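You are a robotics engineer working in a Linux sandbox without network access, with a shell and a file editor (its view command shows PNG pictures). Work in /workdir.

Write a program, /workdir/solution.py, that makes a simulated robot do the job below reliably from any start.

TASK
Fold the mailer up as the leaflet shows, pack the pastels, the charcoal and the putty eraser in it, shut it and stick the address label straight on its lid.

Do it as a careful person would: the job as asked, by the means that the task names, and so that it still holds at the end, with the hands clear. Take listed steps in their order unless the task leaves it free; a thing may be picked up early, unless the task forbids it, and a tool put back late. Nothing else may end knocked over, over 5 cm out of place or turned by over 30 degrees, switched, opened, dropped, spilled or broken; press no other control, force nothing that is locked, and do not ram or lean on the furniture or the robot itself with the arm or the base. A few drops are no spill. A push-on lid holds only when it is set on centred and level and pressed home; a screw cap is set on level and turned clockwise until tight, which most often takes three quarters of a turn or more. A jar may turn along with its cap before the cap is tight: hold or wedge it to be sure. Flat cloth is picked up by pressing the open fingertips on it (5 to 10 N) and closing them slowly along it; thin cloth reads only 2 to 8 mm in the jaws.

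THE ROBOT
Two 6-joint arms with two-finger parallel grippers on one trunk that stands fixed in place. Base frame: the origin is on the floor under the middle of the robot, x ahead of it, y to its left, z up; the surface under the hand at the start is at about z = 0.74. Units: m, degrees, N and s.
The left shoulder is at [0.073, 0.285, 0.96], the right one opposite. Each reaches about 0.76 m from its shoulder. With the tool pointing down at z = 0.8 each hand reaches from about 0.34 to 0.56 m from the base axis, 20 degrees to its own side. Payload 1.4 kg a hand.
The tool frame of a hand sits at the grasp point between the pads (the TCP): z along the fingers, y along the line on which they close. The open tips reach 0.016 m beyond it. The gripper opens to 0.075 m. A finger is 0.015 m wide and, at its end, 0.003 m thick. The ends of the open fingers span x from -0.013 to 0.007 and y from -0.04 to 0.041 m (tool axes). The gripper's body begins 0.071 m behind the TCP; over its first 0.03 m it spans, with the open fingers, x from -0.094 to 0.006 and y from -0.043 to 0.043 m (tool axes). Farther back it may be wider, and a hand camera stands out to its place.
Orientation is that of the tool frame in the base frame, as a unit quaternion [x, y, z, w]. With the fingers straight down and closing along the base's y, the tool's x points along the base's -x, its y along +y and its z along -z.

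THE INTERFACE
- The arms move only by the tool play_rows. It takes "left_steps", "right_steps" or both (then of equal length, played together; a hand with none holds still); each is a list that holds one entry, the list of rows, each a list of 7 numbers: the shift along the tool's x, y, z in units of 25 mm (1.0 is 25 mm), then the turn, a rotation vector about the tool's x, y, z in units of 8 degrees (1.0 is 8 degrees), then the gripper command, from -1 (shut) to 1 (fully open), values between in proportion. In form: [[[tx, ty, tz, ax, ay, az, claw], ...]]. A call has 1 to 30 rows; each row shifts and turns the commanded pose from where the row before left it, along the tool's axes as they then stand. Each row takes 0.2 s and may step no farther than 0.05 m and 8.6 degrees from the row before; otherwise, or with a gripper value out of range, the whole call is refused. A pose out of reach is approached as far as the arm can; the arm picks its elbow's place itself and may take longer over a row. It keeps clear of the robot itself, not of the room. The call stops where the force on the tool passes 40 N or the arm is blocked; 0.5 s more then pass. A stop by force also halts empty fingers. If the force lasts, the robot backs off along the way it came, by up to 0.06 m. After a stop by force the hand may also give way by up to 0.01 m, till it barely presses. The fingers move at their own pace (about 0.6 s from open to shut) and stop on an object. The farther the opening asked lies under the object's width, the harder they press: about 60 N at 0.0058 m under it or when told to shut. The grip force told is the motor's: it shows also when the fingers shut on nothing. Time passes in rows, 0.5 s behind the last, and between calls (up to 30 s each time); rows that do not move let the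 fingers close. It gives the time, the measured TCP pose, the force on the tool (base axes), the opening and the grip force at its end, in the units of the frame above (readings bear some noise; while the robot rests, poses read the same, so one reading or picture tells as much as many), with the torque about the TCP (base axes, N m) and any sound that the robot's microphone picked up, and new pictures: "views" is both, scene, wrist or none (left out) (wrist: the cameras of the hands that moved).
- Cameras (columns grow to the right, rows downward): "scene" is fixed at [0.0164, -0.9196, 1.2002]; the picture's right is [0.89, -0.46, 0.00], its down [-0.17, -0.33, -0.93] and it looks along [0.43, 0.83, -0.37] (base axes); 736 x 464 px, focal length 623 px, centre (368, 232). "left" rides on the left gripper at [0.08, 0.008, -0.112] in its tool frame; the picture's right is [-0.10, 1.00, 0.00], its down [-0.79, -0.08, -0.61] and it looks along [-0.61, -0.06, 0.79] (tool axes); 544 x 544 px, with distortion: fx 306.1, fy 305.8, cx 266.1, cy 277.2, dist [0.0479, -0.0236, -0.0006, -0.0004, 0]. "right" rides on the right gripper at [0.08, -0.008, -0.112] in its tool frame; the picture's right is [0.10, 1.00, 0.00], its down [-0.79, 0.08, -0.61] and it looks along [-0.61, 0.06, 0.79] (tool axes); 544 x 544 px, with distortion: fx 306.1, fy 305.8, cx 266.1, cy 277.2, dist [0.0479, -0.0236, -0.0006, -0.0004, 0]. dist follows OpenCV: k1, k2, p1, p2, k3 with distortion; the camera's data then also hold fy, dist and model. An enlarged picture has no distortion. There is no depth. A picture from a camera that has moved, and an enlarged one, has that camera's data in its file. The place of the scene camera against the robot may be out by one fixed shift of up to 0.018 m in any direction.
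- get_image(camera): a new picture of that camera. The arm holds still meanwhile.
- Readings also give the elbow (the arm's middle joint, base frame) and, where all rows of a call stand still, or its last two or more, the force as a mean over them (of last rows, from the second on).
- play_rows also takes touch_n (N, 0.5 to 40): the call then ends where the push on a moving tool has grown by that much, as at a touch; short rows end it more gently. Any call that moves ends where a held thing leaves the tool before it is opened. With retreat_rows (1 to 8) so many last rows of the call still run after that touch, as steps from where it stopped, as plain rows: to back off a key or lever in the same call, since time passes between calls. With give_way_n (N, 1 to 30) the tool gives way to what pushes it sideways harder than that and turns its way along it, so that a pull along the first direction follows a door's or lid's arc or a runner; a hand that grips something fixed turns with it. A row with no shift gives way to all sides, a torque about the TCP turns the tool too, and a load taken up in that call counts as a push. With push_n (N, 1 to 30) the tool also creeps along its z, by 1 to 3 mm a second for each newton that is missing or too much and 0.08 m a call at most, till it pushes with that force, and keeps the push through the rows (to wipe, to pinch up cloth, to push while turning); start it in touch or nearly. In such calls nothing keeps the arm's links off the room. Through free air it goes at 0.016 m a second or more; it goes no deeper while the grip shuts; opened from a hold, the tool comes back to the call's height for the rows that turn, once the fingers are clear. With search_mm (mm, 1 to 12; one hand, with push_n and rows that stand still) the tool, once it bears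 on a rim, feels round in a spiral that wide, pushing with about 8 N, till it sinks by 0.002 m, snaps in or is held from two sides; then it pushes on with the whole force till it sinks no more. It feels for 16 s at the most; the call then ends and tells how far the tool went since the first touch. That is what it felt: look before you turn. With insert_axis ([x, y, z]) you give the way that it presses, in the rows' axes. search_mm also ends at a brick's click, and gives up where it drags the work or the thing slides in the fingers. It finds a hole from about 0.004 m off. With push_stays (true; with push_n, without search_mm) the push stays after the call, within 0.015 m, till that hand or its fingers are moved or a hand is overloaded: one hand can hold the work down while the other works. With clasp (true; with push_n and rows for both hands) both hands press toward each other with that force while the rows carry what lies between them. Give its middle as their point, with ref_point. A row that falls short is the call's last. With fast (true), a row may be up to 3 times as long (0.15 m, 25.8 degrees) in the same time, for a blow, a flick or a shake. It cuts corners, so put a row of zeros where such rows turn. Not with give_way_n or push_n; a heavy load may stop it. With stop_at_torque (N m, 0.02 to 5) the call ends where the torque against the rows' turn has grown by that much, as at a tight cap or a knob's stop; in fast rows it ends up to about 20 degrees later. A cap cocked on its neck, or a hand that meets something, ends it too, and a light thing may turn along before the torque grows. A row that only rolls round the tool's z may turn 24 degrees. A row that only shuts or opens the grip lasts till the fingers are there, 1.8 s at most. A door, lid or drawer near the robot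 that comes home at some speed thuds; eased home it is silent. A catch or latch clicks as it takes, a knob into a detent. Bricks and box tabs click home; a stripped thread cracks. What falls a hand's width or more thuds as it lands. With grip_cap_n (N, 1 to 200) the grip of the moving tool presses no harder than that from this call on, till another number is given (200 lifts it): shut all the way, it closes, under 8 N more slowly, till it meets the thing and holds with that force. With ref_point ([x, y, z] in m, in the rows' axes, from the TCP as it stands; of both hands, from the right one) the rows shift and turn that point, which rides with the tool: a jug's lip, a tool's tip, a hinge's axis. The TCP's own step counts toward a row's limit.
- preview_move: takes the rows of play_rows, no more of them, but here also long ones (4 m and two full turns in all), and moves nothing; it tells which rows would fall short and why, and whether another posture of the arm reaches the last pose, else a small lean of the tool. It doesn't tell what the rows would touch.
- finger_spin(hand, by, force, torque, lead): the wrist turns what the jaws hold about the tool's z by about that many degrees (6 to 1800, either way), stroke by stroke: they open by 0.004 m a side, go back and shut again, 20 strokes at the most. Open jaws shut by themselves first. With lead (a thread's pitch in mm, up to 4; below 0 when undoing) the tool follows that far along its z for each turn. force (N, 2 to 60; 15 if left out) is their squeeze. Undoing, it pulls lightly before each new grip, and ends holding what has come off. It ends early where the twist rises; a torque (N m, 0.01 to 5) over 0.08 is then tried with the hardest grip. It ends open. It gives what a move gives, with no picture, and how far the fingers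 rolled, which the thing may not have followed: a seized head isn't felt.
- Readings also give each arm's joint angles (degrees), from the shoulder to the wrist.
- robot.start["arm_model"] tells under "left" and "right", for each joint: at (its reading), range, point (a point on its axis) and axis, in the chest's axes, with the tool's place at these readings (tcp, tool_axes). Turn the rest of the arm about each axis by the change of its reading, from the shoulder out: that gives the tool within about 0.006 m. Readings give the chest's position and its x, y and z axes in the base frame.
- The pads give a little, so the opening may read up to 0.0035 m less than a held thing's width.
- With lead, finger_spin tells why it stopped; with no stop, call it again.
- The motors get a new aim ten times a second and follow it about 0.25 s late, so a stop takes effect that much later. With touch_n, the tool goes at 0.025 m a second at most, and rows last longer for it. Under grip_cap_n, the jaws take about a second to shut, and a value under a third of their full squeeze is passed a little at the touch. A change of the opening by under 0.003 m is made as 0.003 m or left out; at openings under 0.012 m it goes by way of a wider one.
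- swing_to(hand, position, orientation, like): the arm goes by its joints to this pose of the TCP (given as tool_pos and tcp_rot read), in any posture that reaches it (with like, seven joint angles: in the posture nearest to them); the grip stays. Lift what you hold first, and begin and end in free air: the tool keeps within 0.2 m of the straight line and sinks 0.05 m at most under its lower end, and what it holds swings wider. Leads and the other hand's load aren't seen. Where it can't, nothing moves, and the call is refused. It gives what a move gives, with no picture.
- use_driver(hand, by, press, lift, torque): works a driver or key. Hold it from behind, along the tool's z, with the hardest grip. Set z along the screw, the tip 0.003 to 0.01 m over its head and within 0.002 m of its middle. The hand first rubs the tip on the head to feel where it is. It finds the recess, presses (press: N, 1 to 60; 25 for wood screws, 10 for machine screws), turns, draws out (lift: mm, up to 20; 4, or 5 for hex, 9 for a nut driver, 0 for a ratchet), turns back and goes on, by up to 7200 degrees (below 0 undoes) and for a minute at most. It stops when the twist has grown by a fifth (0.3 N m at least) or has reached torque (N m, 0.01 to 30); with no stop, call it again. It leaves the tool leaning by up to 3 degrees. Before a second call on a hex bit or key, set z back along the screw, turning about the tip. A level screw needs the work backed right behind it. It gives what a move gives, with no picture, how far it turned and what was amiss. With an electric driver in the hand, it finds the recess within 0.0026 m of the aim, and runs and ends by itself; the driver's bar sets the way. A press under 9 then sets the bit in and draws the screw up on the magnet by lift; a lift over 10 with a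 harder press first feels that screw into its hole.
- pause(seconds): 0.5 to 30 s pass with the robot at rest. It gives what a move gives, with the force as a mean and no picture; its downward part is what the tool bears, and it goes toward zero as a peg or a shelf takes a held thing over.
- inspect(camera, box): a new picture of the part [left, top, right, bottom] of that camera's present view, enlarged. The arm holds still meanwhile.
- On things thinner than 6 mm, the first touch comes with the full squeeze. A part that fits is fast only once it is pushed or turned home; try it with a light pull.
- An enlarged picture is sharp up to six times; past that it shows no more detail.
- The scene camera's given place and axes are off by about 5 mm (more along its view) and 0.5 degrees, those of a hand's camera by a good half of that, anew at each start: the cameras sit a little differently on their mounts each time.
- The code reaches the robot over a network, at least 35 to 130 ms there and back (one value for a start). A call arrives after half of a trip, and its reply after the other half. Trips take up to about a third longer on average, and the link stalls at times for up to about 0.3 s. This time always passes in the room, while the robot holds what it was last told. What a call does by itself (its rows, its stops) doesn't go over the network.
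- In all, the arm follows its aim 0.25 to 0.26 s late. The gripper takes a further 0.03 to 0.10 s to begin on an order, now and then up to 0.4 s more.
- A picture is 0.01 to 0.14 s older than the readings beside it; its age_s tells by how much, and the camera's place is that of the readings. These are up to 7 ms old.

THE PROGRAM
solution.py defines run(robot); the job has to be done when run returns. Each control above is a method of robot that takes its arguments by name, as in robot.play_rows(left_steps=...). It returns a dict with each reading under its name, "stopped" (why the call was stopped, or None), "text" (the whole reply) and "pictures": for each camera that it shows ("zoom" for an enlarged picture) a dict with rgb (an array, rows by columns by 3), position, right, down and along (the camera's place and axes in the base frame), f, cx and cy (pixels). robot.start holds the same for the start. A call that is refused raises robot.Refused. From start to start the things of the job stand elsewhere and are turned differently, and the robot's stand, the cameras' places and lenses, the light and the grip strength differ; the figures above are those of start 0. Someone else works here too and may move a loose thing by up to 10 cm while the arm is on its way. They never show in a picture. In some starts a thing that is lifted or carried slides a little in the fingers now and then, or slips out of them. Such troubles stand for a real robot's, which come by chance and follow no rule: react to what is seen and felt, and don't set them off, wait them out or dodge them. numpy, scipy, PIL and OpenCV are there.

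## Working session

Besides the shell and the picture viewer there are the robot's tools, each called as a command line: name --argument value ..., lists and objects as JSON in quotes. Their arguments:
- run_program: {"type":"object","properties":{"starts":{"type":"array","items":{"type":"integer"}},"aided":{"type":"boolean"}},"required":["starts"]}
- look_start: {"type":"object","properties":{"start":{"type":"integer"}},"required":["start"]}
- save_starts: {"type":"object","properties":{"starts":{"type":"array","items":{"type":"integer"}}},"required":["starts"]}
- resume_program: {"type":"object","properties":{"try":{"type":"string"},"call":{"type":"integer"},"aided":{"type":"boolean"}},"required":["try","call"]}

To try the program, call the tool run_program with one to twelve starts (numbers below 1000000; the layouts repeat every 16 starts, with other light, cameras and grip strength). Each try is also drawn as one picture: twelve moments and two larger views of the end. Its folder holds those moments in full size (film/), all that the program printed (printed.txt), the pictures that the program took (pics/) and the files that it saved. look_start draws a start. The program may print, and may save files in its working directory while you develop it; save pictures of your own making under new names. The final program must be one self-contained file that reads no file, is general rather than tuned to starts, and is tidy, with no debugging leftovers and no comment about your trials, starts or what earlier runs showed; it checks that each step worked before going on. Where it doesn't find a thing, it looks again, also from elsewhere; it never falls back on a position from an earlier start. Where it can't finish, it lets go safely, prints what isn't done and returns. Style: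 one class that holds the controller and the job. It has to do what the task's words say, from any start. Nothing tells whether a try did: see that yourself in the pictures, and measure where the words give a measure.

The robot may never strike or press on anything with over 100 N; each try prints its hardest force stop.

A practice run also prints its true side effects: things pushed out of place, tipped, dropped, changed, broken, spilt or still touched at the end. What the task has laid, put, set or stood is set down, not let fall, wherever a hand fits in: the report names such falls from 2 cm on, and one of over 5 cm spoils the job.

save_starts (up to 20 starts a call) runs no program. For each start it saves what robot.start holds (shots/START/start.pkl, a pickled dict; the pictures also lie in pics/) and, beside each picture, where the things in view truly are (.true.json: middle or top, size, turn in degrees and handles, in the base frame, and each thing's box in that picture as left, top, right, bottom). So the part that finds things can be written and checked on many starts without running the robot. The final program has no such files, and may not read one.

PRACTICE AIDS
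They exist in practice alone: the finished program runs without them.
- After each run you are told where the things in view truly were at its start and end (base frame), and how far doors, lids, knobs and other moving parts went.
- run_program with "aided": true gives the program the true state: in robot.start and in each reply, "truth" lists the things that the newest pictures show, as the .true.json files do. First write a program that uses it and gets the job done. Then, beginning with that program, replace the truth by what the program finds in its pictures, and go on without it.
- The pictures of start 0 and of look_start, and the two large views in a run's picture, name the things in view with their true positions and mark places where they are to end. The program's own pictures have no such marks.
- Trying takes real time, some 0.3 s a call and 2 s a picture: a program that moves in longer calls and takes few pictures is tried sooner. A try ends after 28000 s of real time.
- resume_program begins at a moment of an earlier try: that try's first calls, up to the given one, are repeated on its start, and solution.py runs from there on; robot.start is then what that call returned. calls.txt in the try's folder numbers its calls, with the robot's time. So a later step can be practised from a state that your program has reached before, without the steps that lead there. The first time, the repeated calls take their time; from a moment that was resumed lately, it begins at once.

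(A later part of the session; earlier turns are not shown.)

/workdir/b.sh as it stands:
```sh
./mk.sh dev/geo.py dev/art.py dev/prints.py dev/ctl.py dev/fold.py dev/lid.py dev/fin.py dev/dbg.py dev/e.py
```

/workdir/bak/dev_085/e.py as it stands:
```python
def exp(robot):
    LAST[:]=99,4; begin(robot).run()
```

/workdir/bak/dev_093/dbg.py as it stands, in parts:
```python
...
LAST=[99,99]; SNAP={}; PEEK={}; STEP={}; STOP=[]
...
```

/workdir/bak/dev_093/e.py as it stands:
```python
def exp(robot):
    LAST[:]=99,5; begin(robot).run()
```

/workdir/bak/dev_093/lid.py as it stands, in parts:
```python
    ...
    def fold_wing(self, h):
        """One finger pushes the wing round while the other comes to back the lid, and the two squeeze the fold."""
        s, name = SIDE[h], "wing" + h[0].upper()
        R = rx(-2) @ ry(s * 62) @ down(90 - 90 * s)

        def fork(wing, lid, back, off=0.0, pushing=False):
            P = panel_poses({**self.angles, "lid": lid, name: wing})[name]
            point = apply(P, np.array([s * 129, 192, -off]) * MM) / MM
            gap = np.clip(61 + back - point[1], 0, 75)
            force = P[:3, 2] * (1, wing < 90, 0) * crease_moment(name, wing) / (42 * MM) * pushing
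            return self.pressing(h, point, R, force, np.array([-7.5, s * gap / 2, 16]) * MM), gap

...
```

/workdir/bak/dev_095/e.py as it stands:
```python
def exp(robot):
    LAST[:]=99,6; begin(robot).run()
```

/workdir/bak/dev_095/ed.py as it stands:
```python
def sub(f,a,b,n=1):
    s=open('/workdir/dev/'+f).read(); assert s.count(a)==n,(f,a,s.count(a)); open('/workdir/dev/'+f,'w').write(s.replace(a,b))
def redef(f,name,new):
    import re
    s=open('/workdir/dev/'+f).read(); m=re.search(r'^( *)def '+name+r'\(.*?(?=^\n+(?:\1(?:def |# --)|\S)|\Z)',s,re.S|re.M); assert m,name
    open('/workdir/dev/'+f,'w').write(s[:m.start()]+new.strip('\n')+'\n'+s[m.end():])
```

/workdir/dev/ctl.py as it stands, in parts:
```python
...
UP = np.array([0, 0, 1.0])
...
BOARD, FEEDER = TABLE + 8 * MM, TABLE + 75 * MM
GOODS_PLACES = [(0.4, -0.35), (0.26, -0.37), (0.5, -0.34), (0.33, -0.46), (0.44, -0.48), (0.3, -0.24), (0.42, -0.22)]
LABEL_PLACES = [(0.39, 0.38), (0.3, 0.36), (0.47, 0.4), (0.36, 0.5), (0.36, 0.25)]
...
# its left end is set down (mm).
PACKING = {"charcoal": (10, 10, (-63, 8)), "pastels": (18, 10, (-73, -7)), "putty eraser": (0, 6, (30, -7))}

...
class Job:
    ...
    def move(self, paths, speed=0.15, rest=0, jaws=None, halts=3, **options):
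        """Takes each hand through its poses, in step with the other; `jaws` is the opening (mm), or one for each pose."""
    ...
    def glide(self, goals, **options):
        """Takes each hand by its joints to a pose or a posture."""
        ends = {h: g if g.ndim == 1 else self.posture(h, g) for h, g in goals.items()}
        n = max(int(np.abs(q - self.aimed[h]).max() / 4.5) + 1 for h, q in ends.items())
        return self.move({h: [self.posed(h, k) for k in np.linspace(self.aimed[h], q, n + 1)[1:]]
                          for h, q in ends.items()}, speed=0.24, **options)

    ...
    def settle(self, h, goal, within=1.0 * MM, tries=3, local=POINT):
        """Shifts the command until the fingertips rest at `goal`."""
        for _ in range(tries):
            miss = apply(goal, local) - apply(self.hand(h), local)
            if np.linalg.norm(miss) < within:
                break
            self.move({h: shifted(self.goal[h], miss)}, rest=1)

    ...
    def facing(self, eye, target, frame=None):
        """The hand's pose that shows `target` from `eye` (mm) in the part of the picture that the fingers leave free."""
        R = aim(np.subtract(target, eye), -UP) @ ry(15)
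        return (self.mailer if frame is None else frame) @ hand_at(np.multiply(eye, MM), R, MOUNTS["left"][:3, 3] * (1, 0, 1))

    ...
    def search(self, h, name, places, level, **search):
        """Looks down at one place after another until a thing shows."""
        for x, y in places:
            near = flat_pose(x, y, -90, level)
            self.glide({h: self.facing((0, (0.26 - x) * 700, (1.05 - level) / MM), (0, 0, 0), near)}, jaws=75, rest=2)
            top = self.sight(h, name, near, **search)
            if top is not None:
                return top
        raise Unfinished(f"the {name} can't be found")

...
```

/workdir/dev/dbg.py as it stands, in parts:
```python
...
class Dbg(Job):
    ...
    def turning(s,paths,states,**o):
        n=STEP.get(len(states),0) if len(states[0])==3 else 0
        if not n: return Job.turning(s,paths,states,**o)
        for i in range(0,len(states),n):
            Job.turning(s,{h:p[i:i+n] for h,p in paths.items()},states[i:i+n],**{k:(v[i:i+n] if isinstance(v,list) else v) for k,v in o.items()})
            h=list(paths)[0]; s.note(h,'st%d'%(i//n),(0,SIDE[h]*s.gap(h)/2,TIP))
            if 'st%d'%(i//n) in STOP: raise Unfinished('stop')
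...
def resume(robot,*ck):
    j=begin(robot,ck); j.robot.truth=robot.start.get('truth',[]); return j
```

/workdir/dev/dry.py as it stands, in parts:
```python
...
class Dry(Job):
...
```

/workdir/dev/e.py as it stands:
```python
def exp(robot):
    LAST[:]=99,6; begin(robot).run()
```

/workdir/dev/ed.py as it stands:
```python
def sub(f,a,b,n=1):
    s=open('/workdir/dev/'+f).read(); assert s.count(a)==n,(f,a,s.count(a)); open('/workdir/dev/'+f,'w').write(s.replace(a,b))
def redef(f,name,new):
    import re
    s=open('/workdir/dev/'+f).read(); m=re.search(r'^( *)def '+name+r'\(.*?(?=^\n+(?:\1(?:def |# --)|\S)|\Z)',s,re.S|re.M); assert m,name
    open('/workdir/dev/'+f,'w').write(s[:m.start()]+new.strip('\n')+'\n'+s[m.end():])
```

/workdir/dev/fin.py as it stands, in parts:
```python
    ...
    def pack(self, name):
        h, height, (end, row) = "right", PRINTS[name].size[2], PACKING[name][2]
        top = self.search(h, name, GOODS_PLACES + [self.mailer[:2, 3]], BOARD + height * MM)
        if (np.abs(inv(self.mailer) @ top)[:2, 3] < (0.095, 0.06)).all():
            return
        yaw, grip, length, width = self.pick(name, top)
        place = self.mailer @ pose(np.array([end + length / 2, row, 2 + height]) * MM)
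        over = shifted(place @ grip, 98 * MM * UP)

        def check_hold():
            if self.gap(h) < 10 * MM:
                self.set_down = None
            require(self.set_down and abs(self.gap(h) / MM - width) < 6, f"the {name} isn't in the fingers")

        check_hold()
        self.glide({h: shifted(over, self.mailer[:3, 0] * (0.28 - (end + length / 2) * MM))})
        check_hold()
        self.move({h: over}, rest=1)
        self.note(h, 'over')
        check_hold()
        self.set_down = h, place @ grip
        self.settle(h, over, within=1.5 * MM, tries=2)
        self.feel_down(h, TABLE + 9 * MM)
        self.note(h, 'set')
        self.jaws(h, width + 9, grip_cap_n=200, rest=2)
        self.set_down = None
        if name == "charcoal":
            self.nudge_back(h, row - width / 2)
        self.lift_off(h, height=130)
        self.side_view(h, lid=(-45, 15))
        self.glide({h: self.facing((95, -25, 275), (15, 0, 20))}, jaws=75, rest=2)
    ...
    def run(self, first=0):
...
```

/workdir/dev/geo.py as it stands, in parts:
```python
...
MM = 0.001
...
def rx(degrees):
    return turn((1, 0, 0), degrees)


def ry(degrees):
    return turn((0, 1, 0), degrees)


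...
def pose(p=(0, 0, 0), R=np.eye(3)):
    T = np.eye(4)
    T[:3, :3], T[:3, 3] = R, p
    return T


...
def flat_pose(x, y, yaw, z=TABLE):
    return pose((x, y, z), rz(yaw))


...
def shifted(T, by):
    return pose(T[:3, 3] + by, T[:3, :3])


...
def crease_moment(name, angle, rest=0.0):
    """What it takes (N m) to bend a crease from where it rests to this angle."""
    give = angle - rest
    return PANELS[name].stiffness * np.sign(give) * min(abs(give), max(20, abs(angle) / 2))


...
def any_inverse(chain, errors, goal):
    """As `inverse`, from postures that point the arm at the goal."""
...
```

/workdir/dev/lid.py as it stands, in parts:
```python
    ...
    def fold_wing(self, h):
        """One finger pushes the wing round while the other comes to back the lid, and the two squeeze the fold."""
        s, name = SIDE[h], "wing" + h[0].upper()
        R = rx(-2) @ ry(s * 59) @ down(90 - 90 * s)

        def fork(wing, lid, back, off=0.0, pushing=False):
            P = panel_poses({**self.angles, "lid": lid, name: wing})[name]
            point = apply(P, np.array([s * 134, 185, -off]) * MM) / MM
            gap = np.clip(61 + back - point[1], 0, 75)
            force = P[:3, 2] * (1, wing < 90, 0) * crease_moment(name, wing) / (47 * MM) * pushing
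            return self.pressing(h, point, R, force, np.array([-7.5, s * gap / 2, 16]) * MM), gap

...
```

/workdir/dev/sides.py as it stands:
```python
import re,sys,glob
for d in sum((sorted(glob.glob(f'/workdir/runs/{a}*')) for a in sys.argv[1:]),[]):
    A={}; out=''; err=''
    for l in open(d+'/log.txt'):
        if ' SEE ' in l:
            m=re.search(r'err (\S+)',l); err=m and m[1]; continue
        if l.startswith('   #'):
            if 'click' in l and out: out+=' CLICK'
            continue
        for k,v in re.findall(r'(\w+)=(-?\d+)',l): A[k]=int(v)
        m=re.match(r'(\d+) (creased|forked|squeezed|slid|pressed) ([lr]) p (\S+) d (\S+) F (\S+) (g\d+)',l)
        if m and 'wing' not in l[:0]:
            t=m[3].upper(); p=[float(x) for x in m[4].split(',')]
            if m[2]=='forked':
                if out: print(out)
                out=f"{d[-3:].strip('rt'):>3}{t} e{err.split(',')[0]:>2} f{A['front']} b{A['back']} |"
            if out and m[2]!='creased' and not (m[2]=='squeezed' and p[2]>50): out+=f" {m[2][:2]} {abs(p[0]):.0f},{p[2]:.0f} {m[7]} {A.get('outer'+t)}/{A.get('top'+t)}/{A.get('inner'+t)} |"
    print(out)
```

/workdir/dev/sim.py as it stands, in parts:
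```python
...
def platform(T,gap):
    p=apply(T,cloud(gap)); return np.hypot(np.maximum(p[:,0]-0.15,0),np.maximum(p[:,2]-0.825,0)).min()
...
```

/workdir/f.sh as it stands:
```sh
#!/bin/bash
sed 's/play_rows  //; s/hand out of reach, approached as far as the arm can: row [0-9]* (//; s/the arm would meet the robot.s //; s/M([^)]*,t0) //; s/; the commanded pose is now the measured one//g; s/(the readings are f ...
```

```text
truly, parts that move: mailer right inner wall turns from 90 (shut) to 0 (open) degrees: 0 at the start, 0 to 107.5 on the way, 89.8 at the end; mailer right wall top turns from 90 (shut) to 0 (open) degrees: 0 at the start, -0.1 to 99.2 on the way, 89.7 at the end; mailer right back ear turns from 90 (shut) to 0 (open) degrees: 0 at the start, -25.9 to 137.9 on the way, 89.5 at the end; mailer right outer wall turns from 90 (shut) to 0 (open) degrees: -0 at the start, -0.1 to 90.3 on the way, 89.6 at the end; mailer front wall turns from 90 (shut) to 0 (open) degrees: -0 at the start, -0 to 155 on the way, 89.4 at the end; mailer right lid wing turns from 90 (shut) to 0 (open) degrees: 0 at the start, -0.3 to 1.2 on the way, 0.7 at the end; mailer left outer wall turns from 90 (shut) to 0 (open) degrees: -0 at the start, -0.2 to 90.3 on the way, 89.6 at the end; mailer left front ear turns from 90 (shut) to 0 (open) degrees: -0 at the start, -58.2 to 146.7 on the way, 89.5 at the end
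Trouble: the right hand can't reach [ 0.26  -0.37   0.921]: [-44. -19. 129.  49.  65.  16.]
Trouble: the right hand can't reach [ 0.26  -0.37   0.921]: [-44. -19. 129.  49.  65.  16.]
Trouble: the right hand can't reach [ 0.26  -0.37   0.921]: [-44. -19. 129.  49.  65.  16.]
Trouble: the right hand can't reach [ 0.26  -0.37   0.921]: [-44. -19. 129.  49.  65.  16.]
Not done: pack the putty eraser; fold the tuck flap; fold the right wing; fold the left wing; shut the lid; lay the label on the lid; press the label on

start 17: the program ran to its end; ended at 1370 s after 583 calls; force stops 0; side effects: none; picture: runs/095_start17/film.png
truly, at the start (base frame, m): mailer middle [0.401, 0.117, 0.741], turned -88.0 degrees; pastels middle [0.435, -0.28, 0.757], turned -111.0 degrees; mailer inside top [0.405, 0.117, 0.743], turned -88.0 degrees; charcoal middle [0.366, -0.25, 0.756], turned -117.0 degrees; putty eraser middle [0.304, -0.233, 0.756], turned -106.0 degrees; label middle [0.348, 0.48, 0.815], turned -90.0 degrees; mailer left front ear middle [0.304, 0.235, 0.741], turned to -0.0 degrees (shut 90.0, open 0.0); mailer left outer wall middle [0.396, 0.251, 0.741], turned to -0.0 degrees (shut 90.0, open 0.0); mailer front wall middle [0.307, 0.114, 0.741], turned to 0.0 degrees (shut 90.0, open 0.0); mailer right inner wall middle [0.409, -0.094, 0.741], turned to 0.0 degrees (shut 90.0, open 0.0); mailer right front ear middle [0.313, -0.007, 0.741], turned to -0.0 degrees (shut 90.0, open 0.0); mailer left wall top middle [0.395, 0.29, 0.741], turned to 0.0 degrees (shut 90.0, open 0.0); mailer right wall top middle [0.408, -0.055, 0.741], turned to 0.0 degrees (shut 90.0, open 0.0); mailer right outer wall middle [0.406, -0.017, 0.741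], turned to -0.0 degrees (shut 90.0, open 0.0); mailer left inner wall middle [0.394, 0.328, 0.741], turned to 0.0 degrees (shut 90.0, open 0.0); picking board middle [0.376, -0.254, 0.744], turned -114.0 degrees
truly, at the end (base frame, m): label middle [0.392, 0.039, 0.812], turned -104.0 degrees; label feeder middle [0.374, 0.48, 0.777], turned -90.0 degrees; picking board middle [0.376, -0.254, 0.744], turned -114.0 degrees; mailer left wall top middle [0.416, 0.137, 0.813], turned to 85.5 degrees (shut 90.0, open 0.0); mailer left inner wall middle [0.415, 0.133, 0.778], turned to 93.9 degrees (shut 90.0, open 0.0); mailer right wall top middle [0.371, -0.048, 0.813], turned to 90.0 degrees (shut 90.0, open 0.0); mailer front wall middle [0.336, 0.059, 0.777], turned to 89.4 degrees (shut 90.0, open 0.0); mailer lid middle [0.394, 0.045, 0.81], turned to 91.5 degrees (shut 90.0, open 0.0); mailer right outer wall middle [0.37, -0.051, 0.777], turned to 89.6 degrees (shut 90.0, open 0.0); mailer leaflet middle [0.629, -0.235, 0.873], turned -90.0 degrees; mailer right lid wing middle [0.374, -0.041, 0.784], turned to 89.2 degrees (shut 90.0, open 0.0); mailer back wall middle [0.45, 0.031, 0.777], turned to 90.8 degrees (shut 90.0, open 0.0); folded orange t-shirt middle [0.372, 0.685, 0.771], turned -89.0 degrees; folded orange t-shirt middle [0.381, 0.678, 0.75], turned -91.0 degrees
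truly, parts that move: mailer left front ear turns from 90 (shut) to 0 (open) degrees: -0 at the start, -52.2 to 149.3 on the way, 89.5 at the end; mailer left outer wall turns from 90 (shut) to 0 (open) degrees: -0 at the start, -0.3 to 90.3 on the way, 89.6 at the end; mailer front wall turns from 90 (shut) to 0 (open) degrees: 0 at the start, 0 to 153.2 on the way, 89.4 at the end; mailer right inner wall turns from 90 (shut) to 0 (open) degrees: 0 at the start, 0 to 108.5 on the way, 89.4 at the end; mailer right front ear turns from 90 (shut) to 0 (open) degrees: -0 at the start, -52.2 to 141.6 on the way, 89.5 at the end; mailer left wall top turns from 90 (shut) to 0 (open) degrees: 0 at the start, -0.6 to 93.2 on the way, 85.5 at the end; mailer right wall top turns from 90 (shut) to 0 (open) degrees: 0 at the start, -0.3 to 99.1 on the way, 90 at the end; mailer right outer wall turns from 90 (shut) to 0 (open) degrees: -0 at the start, -0 to 90.3 on the way, 89.6 at the end
Trouble: the lid's right wing isn't folded in
The mailer is folded, packed, shut and labelled.
```

```bash
cd /workdir && python3 - <<'E'
exec(open('dev/ed.py').read())
sub('ctl.py','''            self.glide({h: self.facing((0, (0.26 - x) * 700, (1.05 - level) / MM), (0, 0, 0), near)}, jaws=75, rest=2)
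''','''            eye = 0, min((0.26 - x) * 700, -15), (1.05 - level) / MM
            self.glide({h: self.facing(eye, (0, 0, 0), near)}, jaws=75, rest=2)
''')
E
cat > /tmp/t.py <<'E'
__name__='x'; exec(open('/workdir/dev/t3.py').read())
j=Dry(.39,0)
for h,P,l in(('right',GOODS_PLACES+[(.39,0)],.764),('left',LABEL_PLACES+[(.283,.33)],FEEDER)):
  for x,y in P:
    T=j.facing((0,min((0.26-x)*700,-15),(1.05-l)/MM),(0,0,0),flat_pose(x,y,-90,l)); q,m=any_inverse(j.chain[h],j.errors[h],T); print(h,x,y,np.round(q),round(m),round(1000*platform(T,.075)))
E
python3 /tmp/t.py; awk '/===== 10/,/===== 11/' runs/095_start25/log.txt | ./f.sh 170; awk '/===== 13/,/===== 15/' runs/095_start17/log.txt | ./f.sh 170; python3 dev/sides.py 095 | awk '{print $1,$2,$3,$4,$5,$9,$10,($0~/CLICK sl/?"sl":"pr"),gsub(/sl /,"")}' | paste - - -
```

```text
right 0.4 -0.35 [-8. 20. 88. 67. 89. -8.] 21 253
right 0.26 -0.37 [-12.  17. 100.  73.  93. -12.] 15 163
right 0.5 -0.34 [-6. 19. 84. 60. 88. -6.] 28 266
right 0.33 -0.46 [-25.  27.  82.  74.  92. -25.] 14 212
right 0.44 -0.48 [-26.  29.  72.  69.  86. -26.] 19 258
right 0.3 -0.24 [10. 21. 93. 74. 88. 10.] 14 193
right 0.42 -0.22 [12. 21. 85. 66. 91. 12.] 22 255
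right 0.39 0 [40. 49. 42. 85. 92. 40.] 3 248
left 0.39 0.38 [-13.  19.  88.  66.  89. -13.] 22 250
left 0.3 0.36 [-10.  20.  94.  73.  91. -10.] 15 196
left 0.47 0.4 [-15.  19.  83.  59.  86. -15.] 29 261
left 0.36 0.5 [-30.  30.  74.  73.  89. -30.] 15 237
left 0.36 0.25 [ 8. 18. 91. 68. 90.  8.] 20 237
left 0.283 0.33 [-5. 20. 96. 74. 91. -5.] 14 184
===== 10 pack the pastels call 349 t 843.4 05:44:00
351 SIGHT pastels 0.93 448,-333,-86 true 464,-331,757,-86,0
355 SIGHT pastels 0.87 447,-333,-86 true 464,-331,757,-86,0
363 gripped r p 347.9,53.7,8.2 d -4,1,-1 F 1,2,3 g52 
366 over r p -5.0,-4.6,106.4 d 0,-2,-2 F 5,-5,-2 g52 
371 set r p -3.4,-6.4,15.8 d -3,-1,-3 F 2,-3,6 g52 
375 SEE r 0.83/278 mv -0.6,1.0,-0.2 err -0,-11,-1 lid=-24 topR=86(90) innerR=93(90)
377 SIGHT pastels 0.77 384,21,-88 true 398,18,760,-88,18
===== 11 pack the putty eraser call 377 t 886.7 05:44:41
===== 13 fold the right wing call 410 t 994.7 05:47:47
412 SEE r 0.90/239 mv 0.2,0.0,0.0 err -2,-4,1 lid=-14 topR=86(90)
416 squeezed r p 61.4,44.3,124.7 d -9,-1,2 F 8,-3,1 g25 lid=6 wingR=19
418 free r p 166.2,44.6,139.7 d -2,-1,1 F -2,-4,-0 g59 
421 SEE r 0.85/278 mv -2.8,5.3,1.6 err -2,-3,0 lid=3(-0) wingR=18
421 TROUBLE the lid's right wing isn't folded in ['fold_wing:1611', 'require:701']
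424 SEE r 0.77/326 mv -0.6,0.4,0.1 err -4,-3,1 lid=4(-0) wingR=18
426 SEE r 0.78/327 mv 0.1,0.1,-0.1 err -4,-3,1 lid=4(-0)
430 squeezed r p 61.1,45.0,123.8 d -10,-2,3 F 10,-3,-1 g25 M(0.4,0.011,0.744,-85.0,t1) lid=-1 topL=86 wingR=142
432 free r p 166.8,44.1,138.5 d -4,1,2 F -2,-5,1 g57 wingR=83
435 SEE r 0.60/336 mv 5.8,-4.6,-0.2 err -0,-6,1 lid=1(-2) wingR=85
===== 14 fold the left wing call 435 t 1093.6 05:51:55
442 pinched r p 45.0,-64.0,49.2 d 0,4,-2 F 2,-3,2 g3 front=90
444 clamped r p 45.3,-59.6,46.6 d 18,-9,-12 F -1,1,19 g3 M(0.395,0.006,0.743,-90.0,t1) 
446 SEE l 0.81/241 mv -4.9,-2.9,0.4 err 1,-8,0 lid=0(-2) topR=86(90) innerR=93(89)
450 squeezed l p -56.6,50.4,128.3 d 5,-6,-1 F -7,-3,0 g23 M(0.399,-0.003,0.745,-94.0,t2) wingL=144
452 free l p -164.9,45.6,142.1 d 0,-2,-2 F 2,-4,1 g57 M(0.398,-0.003,0.742,-93.0,t1) front=89 wingL=86
455 SEE l 0.72/302 mv 1.1,1.9,-0.6 err 1,-8,1 lid=3(-0) topR=86(90) innerR=93(89) wingR=87(83) wingL=88
===== 15 shut the lid call 455 t 1166.6 05:54:25
10L e-0 f86 b90 | 90/98/60 | sl 1	10R e 1 f86 b90 g31 90/99/58 sl 1	12L e 4 f85 b88 g31 90/95/64 sl 1
12R e 6 f87 b88 g33 90/99/57 sl 1	15L e-0 f86 b90 | 90/97/61 | sl 1	15R e-0 f87 b90 | 90/99/57 | sl 1
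17L e-2 f85 b91 | 90/93/66 | sl 1	17R e-1 f86 b91 | 90/99/58 | sl 1	20L e 3 f86 b88 g31 90/99/59 sl 1
20R e 4 f86 b89 g31 90/99/58 sl 1	21L e 3 f85 b90 g33 90/94/63 sl 1	21R e 4 f87 b90 g33 90/99/58 sl 1
23R e 8 f86 b90 g32 90/99/58 sl 1	23L e 7 f87 b90 g31 90/99/58 sl 1	25L e-0 f86 b90 | 90/99/59 | sl 1
25R e 0 f87 b90 g31 90/99/58 sl 1	32R e 3 f85 b88 g32 90/96/62 sl 1	32L e 1 f87 b88 g32 90/99/57 sl 1
34R e 8 f86 b88 g32 90/99/60 sl 1	34L e 6 f88 b89 g31 90/99/59 sl 1	38L e-3 f86 b86 | 90/99/59 | sl 1
38R e-1 f86 b89 | 90/99/58 | sl 1	43L e 5 f86 b89 g33 90/99/59 sl 1	43R e 7 f86 b89 g32 90/99/57 sl 1
```

```bash
cd /workdir && python3 - <<'E'
exec(open('dev/ed.py').read())
sub('ctl.py','"pastels": (18, 10, (-73, -7)), "putty eraser": (0, 6, (30, -7))','"pastels": (18, 10, (-73, -13)), "putty eraser": (0, 6, (33, -13))')
sub('fin.py','''        place = self.mailer @ pose(np.array([end + length / 2, row, 2 + height]) * MM)
        over = shifted(place @ grip, 98 * MM * UP)
''','''        place = self.mailer @ pose(np.array([end + length / 2, row, 2 + height]) * MM)
        leaning = place @ pose(R=rx(row / 2.2))
        over = leaning @ pose(98 * MM * UP) @ grip
''')
sub('fin.py','''        self.set_down = h, place @ grip
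        self.settle(h, over, within=1.5 * MM, tries=2)
''','''        self.set_down = h, leaning @ grip
        self.settle(h, over, within=1.5 * MM, tries=2)
        self.move({h: shifted(self.goal[h], leaning[:3, 2] * -75 * MM)}, speed=0.1)
''')
sub('dbg.py',"n=STEP.get(len(states),0) if len(states[0])==3 else 0","n=STEP.get(len(states),0)")
open('dev/e.py','w').write("def exp(robot):\n    j=resume(robot,'095_start17','13'); LAST[:]=14,0; STEP[10]=1\n    j.run(13)\n")
E
./b.sh
```

```text
built
```

resume_program --try "095_start17" --call 410 --aided true

```text
start 17: the program ran to its end; ended at 1048 s after 20 calls; force stops 0; side effects: kit mailer front is still touched; picture: runs/096_start17/film.png
truly, at the start (base frame, m): mailer middle [0.401, 0.117, 0.741], turned -88.0 degrees; pastels middle [0.435, -0.28, 0.757], turned -111.0 degrees; mailer inside top [0.405, 0.117, 0.743], turned -88.0 degrees; charcoal middle [0.366, -0.25, 0.756], turned -117.0 degrees; putty eraser middle [0.304, -0.233, 0.756], turned -106.0 degrees; label middle [0.348, 0.48, 0.815], turned -90.0 degrees; mailer left front ear middle [0.304, 0.235, 0.741], turned to -0.0 degrees (shut 90.0, open 0.0); mailer left outer wall middle [0.396, 0.251, 0.741], turned to -0.0 degrees (shut 90.0, open 0.0); mailer front wall middle [0.307, 0.114, 0.741], turned to 0.0 degrees (shut 90.0, open 0.0); mailer right inner wall middle [0.409, -0.094, 0.741], turned to 0.0 degrees (shut 90.0, open 0.0); mailer right front ear middle [0.313, -0.007, 0.741], turned to -0.0 degrees (shut 90.0, open 0.0); mailer left wall top middle [0.395, 0.29, 0.741], turned to 0.0 degrees (shut 90.0, open 0.0); mailer right wall top middle [0.408, -0.055, 0.741], turned to 0.0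 degrees (shut 90.0, open 0.0); mailer right outer wall middle [0.406, -0.017, 0.741], turned to -0.0 degrees (shut 90.0, open 0.0); mailer left inner wall middle [0.394, 0.328, 0.741], turned to 0.0 degrees (shut 90.0, open 0.0); picking board middle [0.376, -0.254, 0.744], turned -114.0 degrees
truly, at the end (base frame, m): mailer middle [0.395, 0.004, 0.742], turned -88.0 degrees; pastels middle [0.39, 0.024, 0.752], turned -89.0 degrees; mailer inside top [0.399, 0.005, 0.743], turned -88.0 degrees; charcoal middle [0.436, 0.008, 0.751], turned -88.0 degrees; putty eraser middle [0.39, -0.044, 0.751], turned 2.0 degrees; label middle [0.348, 0.48, 0.815], turned -90.0 degrees; mailer left front ear middle [0.36, 0.098, 0.776], turned to 89.5 degrees (shut 90.0, open 0.0); mailer front wall middle [0.337, 0.002, 0.777], turned to 90.1 degrees (shut 90.0, open 0.0); mailer left wall top middle [0.392, 0.1, 0.813], turned to 85.5 degrees (shut 90.0, open 0.0); mailer left inner wall middle [0.392, 0.096, 0.778], turned to 93.9 degrees (shut 90.0, open 0.0); mailer left outer wall middle [0.392, 0.103, 0.777], turned to 89.6 degrees (shut 90.0, open 0.0); mailer left back ear middle [0.424, 0.101, 0.775], turned to 89.5 degrees (shut 90.0, open 0.0); mailer back wall middle [0.454, 0.006, 0.777], turned to 90.8 degrees (shut 90.0, open 0.0); mailer right lid wing middle [0.454, -0.106, 0.871], turned to 20.2 degrees (shut 90.0, open 0.0); mailer left lid wing middle [0.456, 0.12, 0.87], turned to -0.5 degrees (shut 90.0, open 0.0); mailer lid middle [0.459, 0.007, 0.87], turned to -6.5 degrees (shut 90.0, open 0.0)
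truly, parts that move: mailer left front ear turns from 90 (shut) to 0 (open) degrees: -0 at the start, -52.2 to 149.3 on the way, 89.5 at the end; mailer left outer wall turns from 90 (shut) to 0 (open) degrees: -0 at the start, -0.3 to 90.3 on the way, 89.6 at the end; mailer front wall turns from 90 (shut) to 0 (open) degrees: 0 at the start, 0 to 153.2 on the way, 90.1 at the end; mailer right inner wall turns from 90 (shut) to 0 (open) degrees: 0 at the start, 0 to 108.5 on the way, 89.2 at the end; mailer right front ear turns from 90 (shut) to 0 (open) degrees: -0 at the start, -52.2 to 141.6 on the way, 89.5 at the end; mailer left wall top turns from 90 (shut) to 0 (open) degrees: 0 at the start, -0.6 to 93.2 on the way, 85.5 at the end; mailer right wall top turns from 90 (shut) to 0 (open) degrees: 0 at the start, -0.3 to 99.1 on the way, 90.1 at the end; mailer right outer wall turns from 90 (shut) to 0 (open) degrees: -0 at the start, -0 to 90.3 on the way, 89.6 at the end
Trouble: the lid's right wing isn't folded in
```

```bash
cd /workdir && cat runs/096*/log.txt | ./f.sh 170; sed -i 's/095_start17/093_start10/' dev/e.py; ./b.sh
```

```text
===== 13 fold the right wing call 410 t 994.7 06:27:35
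412 SEE r 0.90/240 mv 0.4,0.1,-0.1 err -2,-4,0 lid=-14 topR=86(90)
415 st0 r p 141.9,61.2,117.2 d -6,-0,4 F 2,6,0 g0 M(0.392,-0.004,0.743,-91.0,t1) wingR=10
416 st1 r p 138.0,35.7,116.6 d -5,-3,3 F 1,7,-1 g0 wingR=28
417 st2 r p 129.6,19.6,116.4 d -5,-0,3 F 1,3,1 g21 M(0.392,-0.004,0.743,-91.0,t2) wingR=48
418 st3 r p 114.4,9.1,121.7 d -5,1,1 F 1,-5,0 g50 front=90 wingR=27
419 st4 r p 97.9,5.8,124.9 d -4,2,1 F 1,-4,1 g66 wingR=21
420 st5 r p 82.6,8.6,127.1 d -3,2,2 F 1,-1,-1 g66 lid=-13
421 st6 r p 70.7,12.6,126.4 d -5,-2,3 F 1,4,-0 g55 lid=-6
422 st7 r p 60.7,20.1,126.5 d -6,-3,3 F 4,6,1 g42 lid=-2 tuck=66 wingR=23
423 st8 r p 58.0,27.3,127.8 d -8,-4,0 F 10,-2,1 g32 M(0.396,0.0,0.743,-89.0,t1) lid=-1
424 st9 r p 55.9,36.8,127.9 d -9,-7,-1 F 12,-2,2 g26 M(0.397,0.001,0.743,-88.0,t1) lid=-1 tuck=66 wingR=24
425 squeezed r p 58.9,50.4,127.9 d -8,-6,-1 F 9,-2,2 g26 front=90 lid=-2 wingR=22
427 free r p 166.8,42.8,139.3 d -2,1,1 F -2,-4,0 g57 wingR=20
430 SEE r 0.75/310 mv -2.8,4.7,1.8 err -3,-3,1 lid=-4(-6) wingR=21
430 TROUBLE the lid's right wing isn't folded in ['fold_wing:1612', 'require:701']
EXC SystemError('troubles') ['exp:2094', 'run:1965', 'attempt:1932', 'tried:1927', 'troubled:2012']
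built
```

resume_program --try "093_start10" --call 422 --aided true

```text
start 10: the program ran to its end; ended at 1093 s after 20 calls; force stops 0; side effects: kit mailer front is still touched; kit mailer flap is still touched; picture: runs/097_start10/film.png
truly, at the start (base frame, m): mailer middle [0.3, 0.011, 0.741], turned -95.0 degrees; pastels middle [0.39, -0.435, 0.757], turned -91.0 degrees; mailer inside top [0.304, 0.011, 0.743], turned -95.0 degrees; charcoal middle [0.315, -0.43, 0.756], turned -97.0 degrees; putty eraser middle [0.251, -0.436, 0.756], turned -86.0 degrees; label middle [0.298, 0.33, 0.815], turned -90.0 degrees; mailer front wall middle [0.206, 0.019, 0.741], turned to 0.0 degrees (shut 90.0, open 0.0); mailer back wall middle [0.394, 0.003, 0.741], turned to -0.0 degrees (shut 90.0, open 0.0); mailer left outer wall middle [0.311, 0.145, 0.741], turned to -0.0 degrees (shut 90.0, open 0.0); mailer left front ear middle [0.217, 0.14, 0.741], turned to -0.0 degrees (shut 90.0, open 0.0); mailer right inner wall middle [0.283, -0.199, 0.741], turned to 0.0 degrees (shut 90.0, open 0.0); mailer right front ear middle [0.197, -0.102, 0.741], turned to -0.0 degrees (shut 90.0, open 0.0); mailer right outer wall middle [0.289, -0.123, 0.741], turned to -0.0 degrees (shut 90.0, open 0.0); mailer left wall top middle [0.314, 0.183, 0.741], turned to 0.0 degrees (shut 90.0, open 0.0); mailer left back ear middle [0.403, 0.124, 0.741], turned to 0.0 degrees (shut 90.0, open 0.0); mailer right wall top middle [0.286, -0.161, 0.741], turned to 0.0 degrees (shut 90.0, open 0.0)
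truly, at the end (base frame, m): mailer middle [0.386, -0.005, 0.741], turned -86.0 degrees; pastels middle [0.378, 0.014, 0.768], turned 94.0 degrees; mailer inside top [0.39, -0.004, 0.743], turned -86.0 degrees; putty eraser middle [0.381, -0.058, 0.767], turned 7.0 degrees; label middle [0.298, 0.33, 0.815], turned -90.0 degrees; mailer left front ear middle [0.348, 0.088, 0.775], turned to 89.5 degrees (shut 90.0, open 0.0); mailer front wall middle [0.328, -0.009, 0.777], turned to 91.1 degrees (shut 90.0, open 0.0); mailer left inner wall middle [0.38, 0.087, 0.778], turned to 92.1 degrees (shut 90.0, open 0.0); mailer left outer wall middle [0.38, 0.094, 0.777], turned to 89.6 degrees (shut 90.0, open 0.0); mailer left wall top middle [0.38, 0.09, 0.813], turned to 87.3 degrees (shut 90.0, open 0.0); mailer left back ear middle [0.412, 0.092, 0.775], turned to 89.5 degrees (shut 90.0, open 0.0); mailer right lid wing middle [0.423, -0.093, 0.869], turned to 82.8 degrees (shut 90.0, open 0.0); mailer back wall middle [0.445, -0.001, 0.777], turned to 90.9 degrees (shut 90.0, open 0.0); mailer left lid wing middle [0.435, 0.112, 0.87], turned to -0.3 degrees (shut 90.0, open 0.0); mailer right wall top middle [0.393, -0.1, 0.813], turned to 88.5 degrees (shut 90.0, open 0.0); mailer lid middle [0.443, -0.001, 0.87], turned to 0.6 degrees (shut 90.0, open 0.0)
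truly, parts that move: mailer front wall turns from 90 (shut) to 0 (open) degrees: 0 at the start, 0 to 156 on the way, 91.1 at the end; mailer back wall turns from 90 (shut) to 0 (open) degrees: -0 at the start, -0 to 146.8 on the way, 90.9 at the end; mailer left outer wall turns from 90 (shut) to 0 (open) degrees: -0 at the start, -0.2 to 90.2 on the way, 89.6 at the end; mailer left front ear turns from 90 (shut) to 0 (open) degrees: -0 at the start, -61.6 to 142.3 on the way, 89.5 at the end; mailer right inner wall turns from 90 (shut) to 0 (open) degrees: 0 at the start, 0 to 108.5 on the way, 90.8 at the end; mailer right front ear turns from 90 (shut) to 0 (open) degrees: -0 at the start, -61.6 to 142.9 on the way, 89.5 at the end; mailer right outer wall turns from 90 (shut) to 0 (open) degrees: -0 at the start, -0 to 90.3 on the way, 89.6 at the end; mailer left wall top turns from 90 (shut) to 0 (open) degrees: 0 at the start, -0.6 to 99.1 on the way, 87.3 at the end
```

```bash
cd /workdir && cat runs/097*/log.txt | ./f.sh 170
```

```text
===== 13 fold the right wing call 422 t 1037.9 06:57:18
424 SEE r 0.89/238 mv -0.1,0.4,-0.0 err -2,-1,-1 lid=-15
427 st0 r p 138.5,62.3,117.3 d -2,-0,4 F 2,7,-2 g0 M(0.392,-0.024,0.743,-89.0,t1) wingR=9
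428 st1 r p 136.6,38.0,116.2 d -3,-5,4 F 2,6,1 g0 M(0.392,-0.024,0.743,-90.0,t1) wingR=17
429 st2 r p 147.1,31.9,115.2 d -4,-4,4 F 3,5,-0 g21 wingR=23
430 st3 r p 133.1,21.8,118.1 d -5,-3,5 F 3,-2,-1 g50 wingR=42
431 st4 r p 118.6,20.1,121.6 d -6,-3,5 F 3,-3,-0 g67 wingR=58
432 st5 r p 104.9,20.8,122.4 d -7,-1,7 F 4,5,-1 g67 lid=2 wingR=80
433 st6 r p 90.4,20.5,123.9 d -6,2,6 F 3,5,-1 g55 lid=-0 wingR=104
434 st7 r p 78.1,25.9,124.6 d -5,2,5 F 3,4,-1 g42 lid=-4 wingR=122
435 st8 r p 71.1,32.2,125.0 d -4,3,4 F 2,2,-1 g32 lid=-6 wingR=133
436 st9 r p 69.8,38.5,125.4 d -5,3,2 F 5,-2,-0 g25 lid=-5 wingR=141
437 squeezed r p 70.1,51.1,125.0 d -5,2,2 F 3,-3,-1 g25 
439 free r p 168.4,43.2,139.6 d 0,-3,1 F -2,-5,0 g57 wingR=83
442 SEE r 0.79/317 mv 5.0,-1.2,1.2 err -2,-2,-0 lid=3 wingR=85
===== 14 fold the left wing call 442 t 1092.7 06:59:20
EXC SystemError('last') ['exp:2094', 'run:1964', 'starting:2009']
```

```bash
cd /workdir && python3 - <<'E'
exec(open('dev/ed.py').read())
sub('lid.py','[s * 134, 185, -off]','[s * 129, 192, -off]')
sub('lid.py','crease_moment(name, wing) / (47 * MM)','crease_moment(name, wing) / (42 * MM)')
sub('lid.py','ry(s * 59)','ry(s * 62)')
sub('dbg.py',"n=STEP.get(len(states),0)","n=STEP.get(len(states),0)")
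E
awk '/===== 9/,/===== 13/' runs/093_start10/log.txt | ./f.sh 170; grep -h "nudged\| set r" runs/09[35]_*/log.txt | awk '{print $2,$5}' | tr '\n' ' '
```

```text
===== 9 pack the charcoal call 311 t 820.5 04:41:45
313 SIGHT charcoal 0.50 318,-206,97 true 315,-430,756,-97,0
315 SIGHT charcoal 0.93 308,-430,-96 true 315,-430,756,-97,0
319 SIGHT charcoal 0.91 311,-434,-97 true 315,-430,756,-97,0
327 gripped r p 400.6,-76.8,7.7 d 2,1,-1 F 1,1,0 g32 outerR=90
331 over r p 7.2,8.8,107.7 d 2,-1,-3 F 4,-5,-2 g32 
   # 335 play_rows stopped in row 1 (right hand): the held thing left the tool stopped in row 1 (right hand): the held thing left the tool
338 set r p 11.9,8.2,15.2 d -1,1,-5 F -0,-1,12 g0 
342 nudged r p 5.0,2.9,15.6 d -5,19,-7 F 2,-9,13 g0 
346 SEE r 0.83/321 mv -0.1,15.5,-0.8 err -1,-2,0 lid=-23
348 SIGHT charcoal 0.81 405,-29,89 true 407,-28,751,90,0
===== 10 pack the pastels call 348 t 881.9 04:42:47
350 SIGHT pastels 0.97 385,-435,-90 true 390,-435,757,-91,0
354 SIGHT pastels 0.95 386,-439,-92 true 390,-435,757,-91,0
361 gripped r p 398.7,-12.0,9.3 d 1,1,1 F 1,2,1 g52 
365 over r p -6.1,-6.6,104.6 d 1,-0,-0 F 4,-5,-0 g52 
368 set r p -3.5,-9.8,12.6 d -1,3,-1 F 4,-5,4 g52 
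372 SEE r 0.83/299 mv 1.3,0.5,0.2 err 0,-2,-1 lid=-23
374 SIGHT pastels 0.74 397,4,90 true 398,-3,768,90,0
===== 11 pack the putty eraser call 374 t 929.1 04:43:34
376 SIGHT putty eraser 0.32 343,-433,179 true 251,-436,756,-86,0
378 SIGHT putty eraser 0.94 244,-436,-86 true 251,-436,756,-86,0
382 SIGHT putty eraser 0.83 249,-438,-85 true 251,-436,756,-86,0
389 gripped r p 415.4,-152.4,7.9 d -2,4,1 F -1,1,1 g46 
392 over r p 47.9,-5.6,104.1 d -1,-1,0 F 4,-4,-1 g46 
396 set r p 49.7,-9.8,16.1 d -4,1,-2 F -1,-2,8 g46 
400 SEE r 0.84/294 mv -0.6,-0.1,0.1 err -0,-2,-1 lid=-23
402 SIGHT putty eraser 0.59 389,-73,178 true 396,-76,767,0,0
===== 12 fold the tuck flap call 402 t 974.5 04:44:15
408 pinched l p -45.7,-60.2,47.4 d 1,0,0 F 0,0,3 g2 
411 clamped l p -48.3,-61.9,44.1 d -24,-14,-17 F -3,-2,23 g2 
414 pinched r p 15.0,94.2,202.1 d 0,4,2 F -1,6,4 g2 lid=-19 tuck=31
415 carried r p 14.5,93.6,172.8 d 7,-8,-36 F -3,3,6 g2 back=90 lid=-32 tuck=112
416 bent r p 14.5,93.6,173.0 d 7,-8,-36 F -1,3,6 g2 
417 carried r p 14.9,42.0,198.1 d 0,-1,-2 F -0,5,-0 g2 M(0.392,-0.023,0.743,-89.0,t1) back=91 front=91 lid=-8 tuck=75
422 SEE r 0.89/239 mv -1.5,0.1,0.4 err -0,-1,-1 lid=-15 tuck=65
===== 13 fold the right wing call 422 t 1037.9 04:46:35
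set 8.7,8.7,4.3 nudged -2.3,20.2,11.5 set -3.6,-7.6,16.2 set 47.9,-8.0,4.5 set 11.9,8.2,15.2 nudged 5.0,2.9,15.6 set -3.5,-9.8,12.6 set 49.7,-9.8,16.1 set 10.8,7.4,8.8 nudged -2.4,20.5,9.4 set -4.1,-7.2,16.9 set 10.3,7.3,3.8 nudged -3.9,20.0,9.7 set -3.0,-7.0,16.1 set 47.6,-6.4,7.3 set 10.7,6.4,5.4 nudged -3.4,22.0,10.2 set -3.1,-9.3,4.3 set 48.9,-7.6,4.8 set 9.6,7.3,3.4 nudged -3.0,20.6,10.5 set -4.2,-6.6,16.3 set 46.5,-7.5,3.8 set 10.9,7.0,6.7 nudged -3.4,19.9,8.1 set -4.1,-8.7,4.1 set 48.0,-8.7,6.6 set 10.8,8.8,3.1 nudged -2.6,20.8,11.4 set -3.7,-5.5,15.9 set 47.7,-8.5,4.5 set 11.2,7.2,3.7 nudged -0.9,19.5,10.0 set -3.4,-8.0,16.1 set 47.0,-6.6,5.3 set 8.9,8.7,4.2 nudged -1.4,21.3,10.1 set -4.1,-9.0,3.3 set 48.9,-7.1,4.9 set 12.6,5.1,2.7 nudged -0.6,19.7,9.4 set -3.8,-9.8,4.9 set 48.1,-8.6,6.3 set 9.7,7.3,3.3 nudged -1.8,18.6,10.5 set -2.1,-7.2,16.0 set 48.9,-7.5,5.1 set 12.3,8.5,4.0 nudged -1.2,21.0,11.6 set -4.2,-6.3,15.9 set 9.5,8.3,4.2 nudged -0.5,20.9,11.1 set -2.3,-8.0,5.2 set 7.9,9.2,4.7 nudged -1.6,23.4,10.2 set 9.6,7.0,4.4 nudged -0.5,20.0,10.0 set -3.4,-6.4,15.8 set 9.5,7.8,3.8 nudged -1.4,20.7,11.5 set -3.1,-7.6,15.2 set 10.5,5.8,5.8 nudged -4.6,20.2,10.2 set -1.8,-7.7,16.9 set 10.9,7.4,4.1 nudged -1.5,20.8,9.8 set -3.8,-9.3,4.1 
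```

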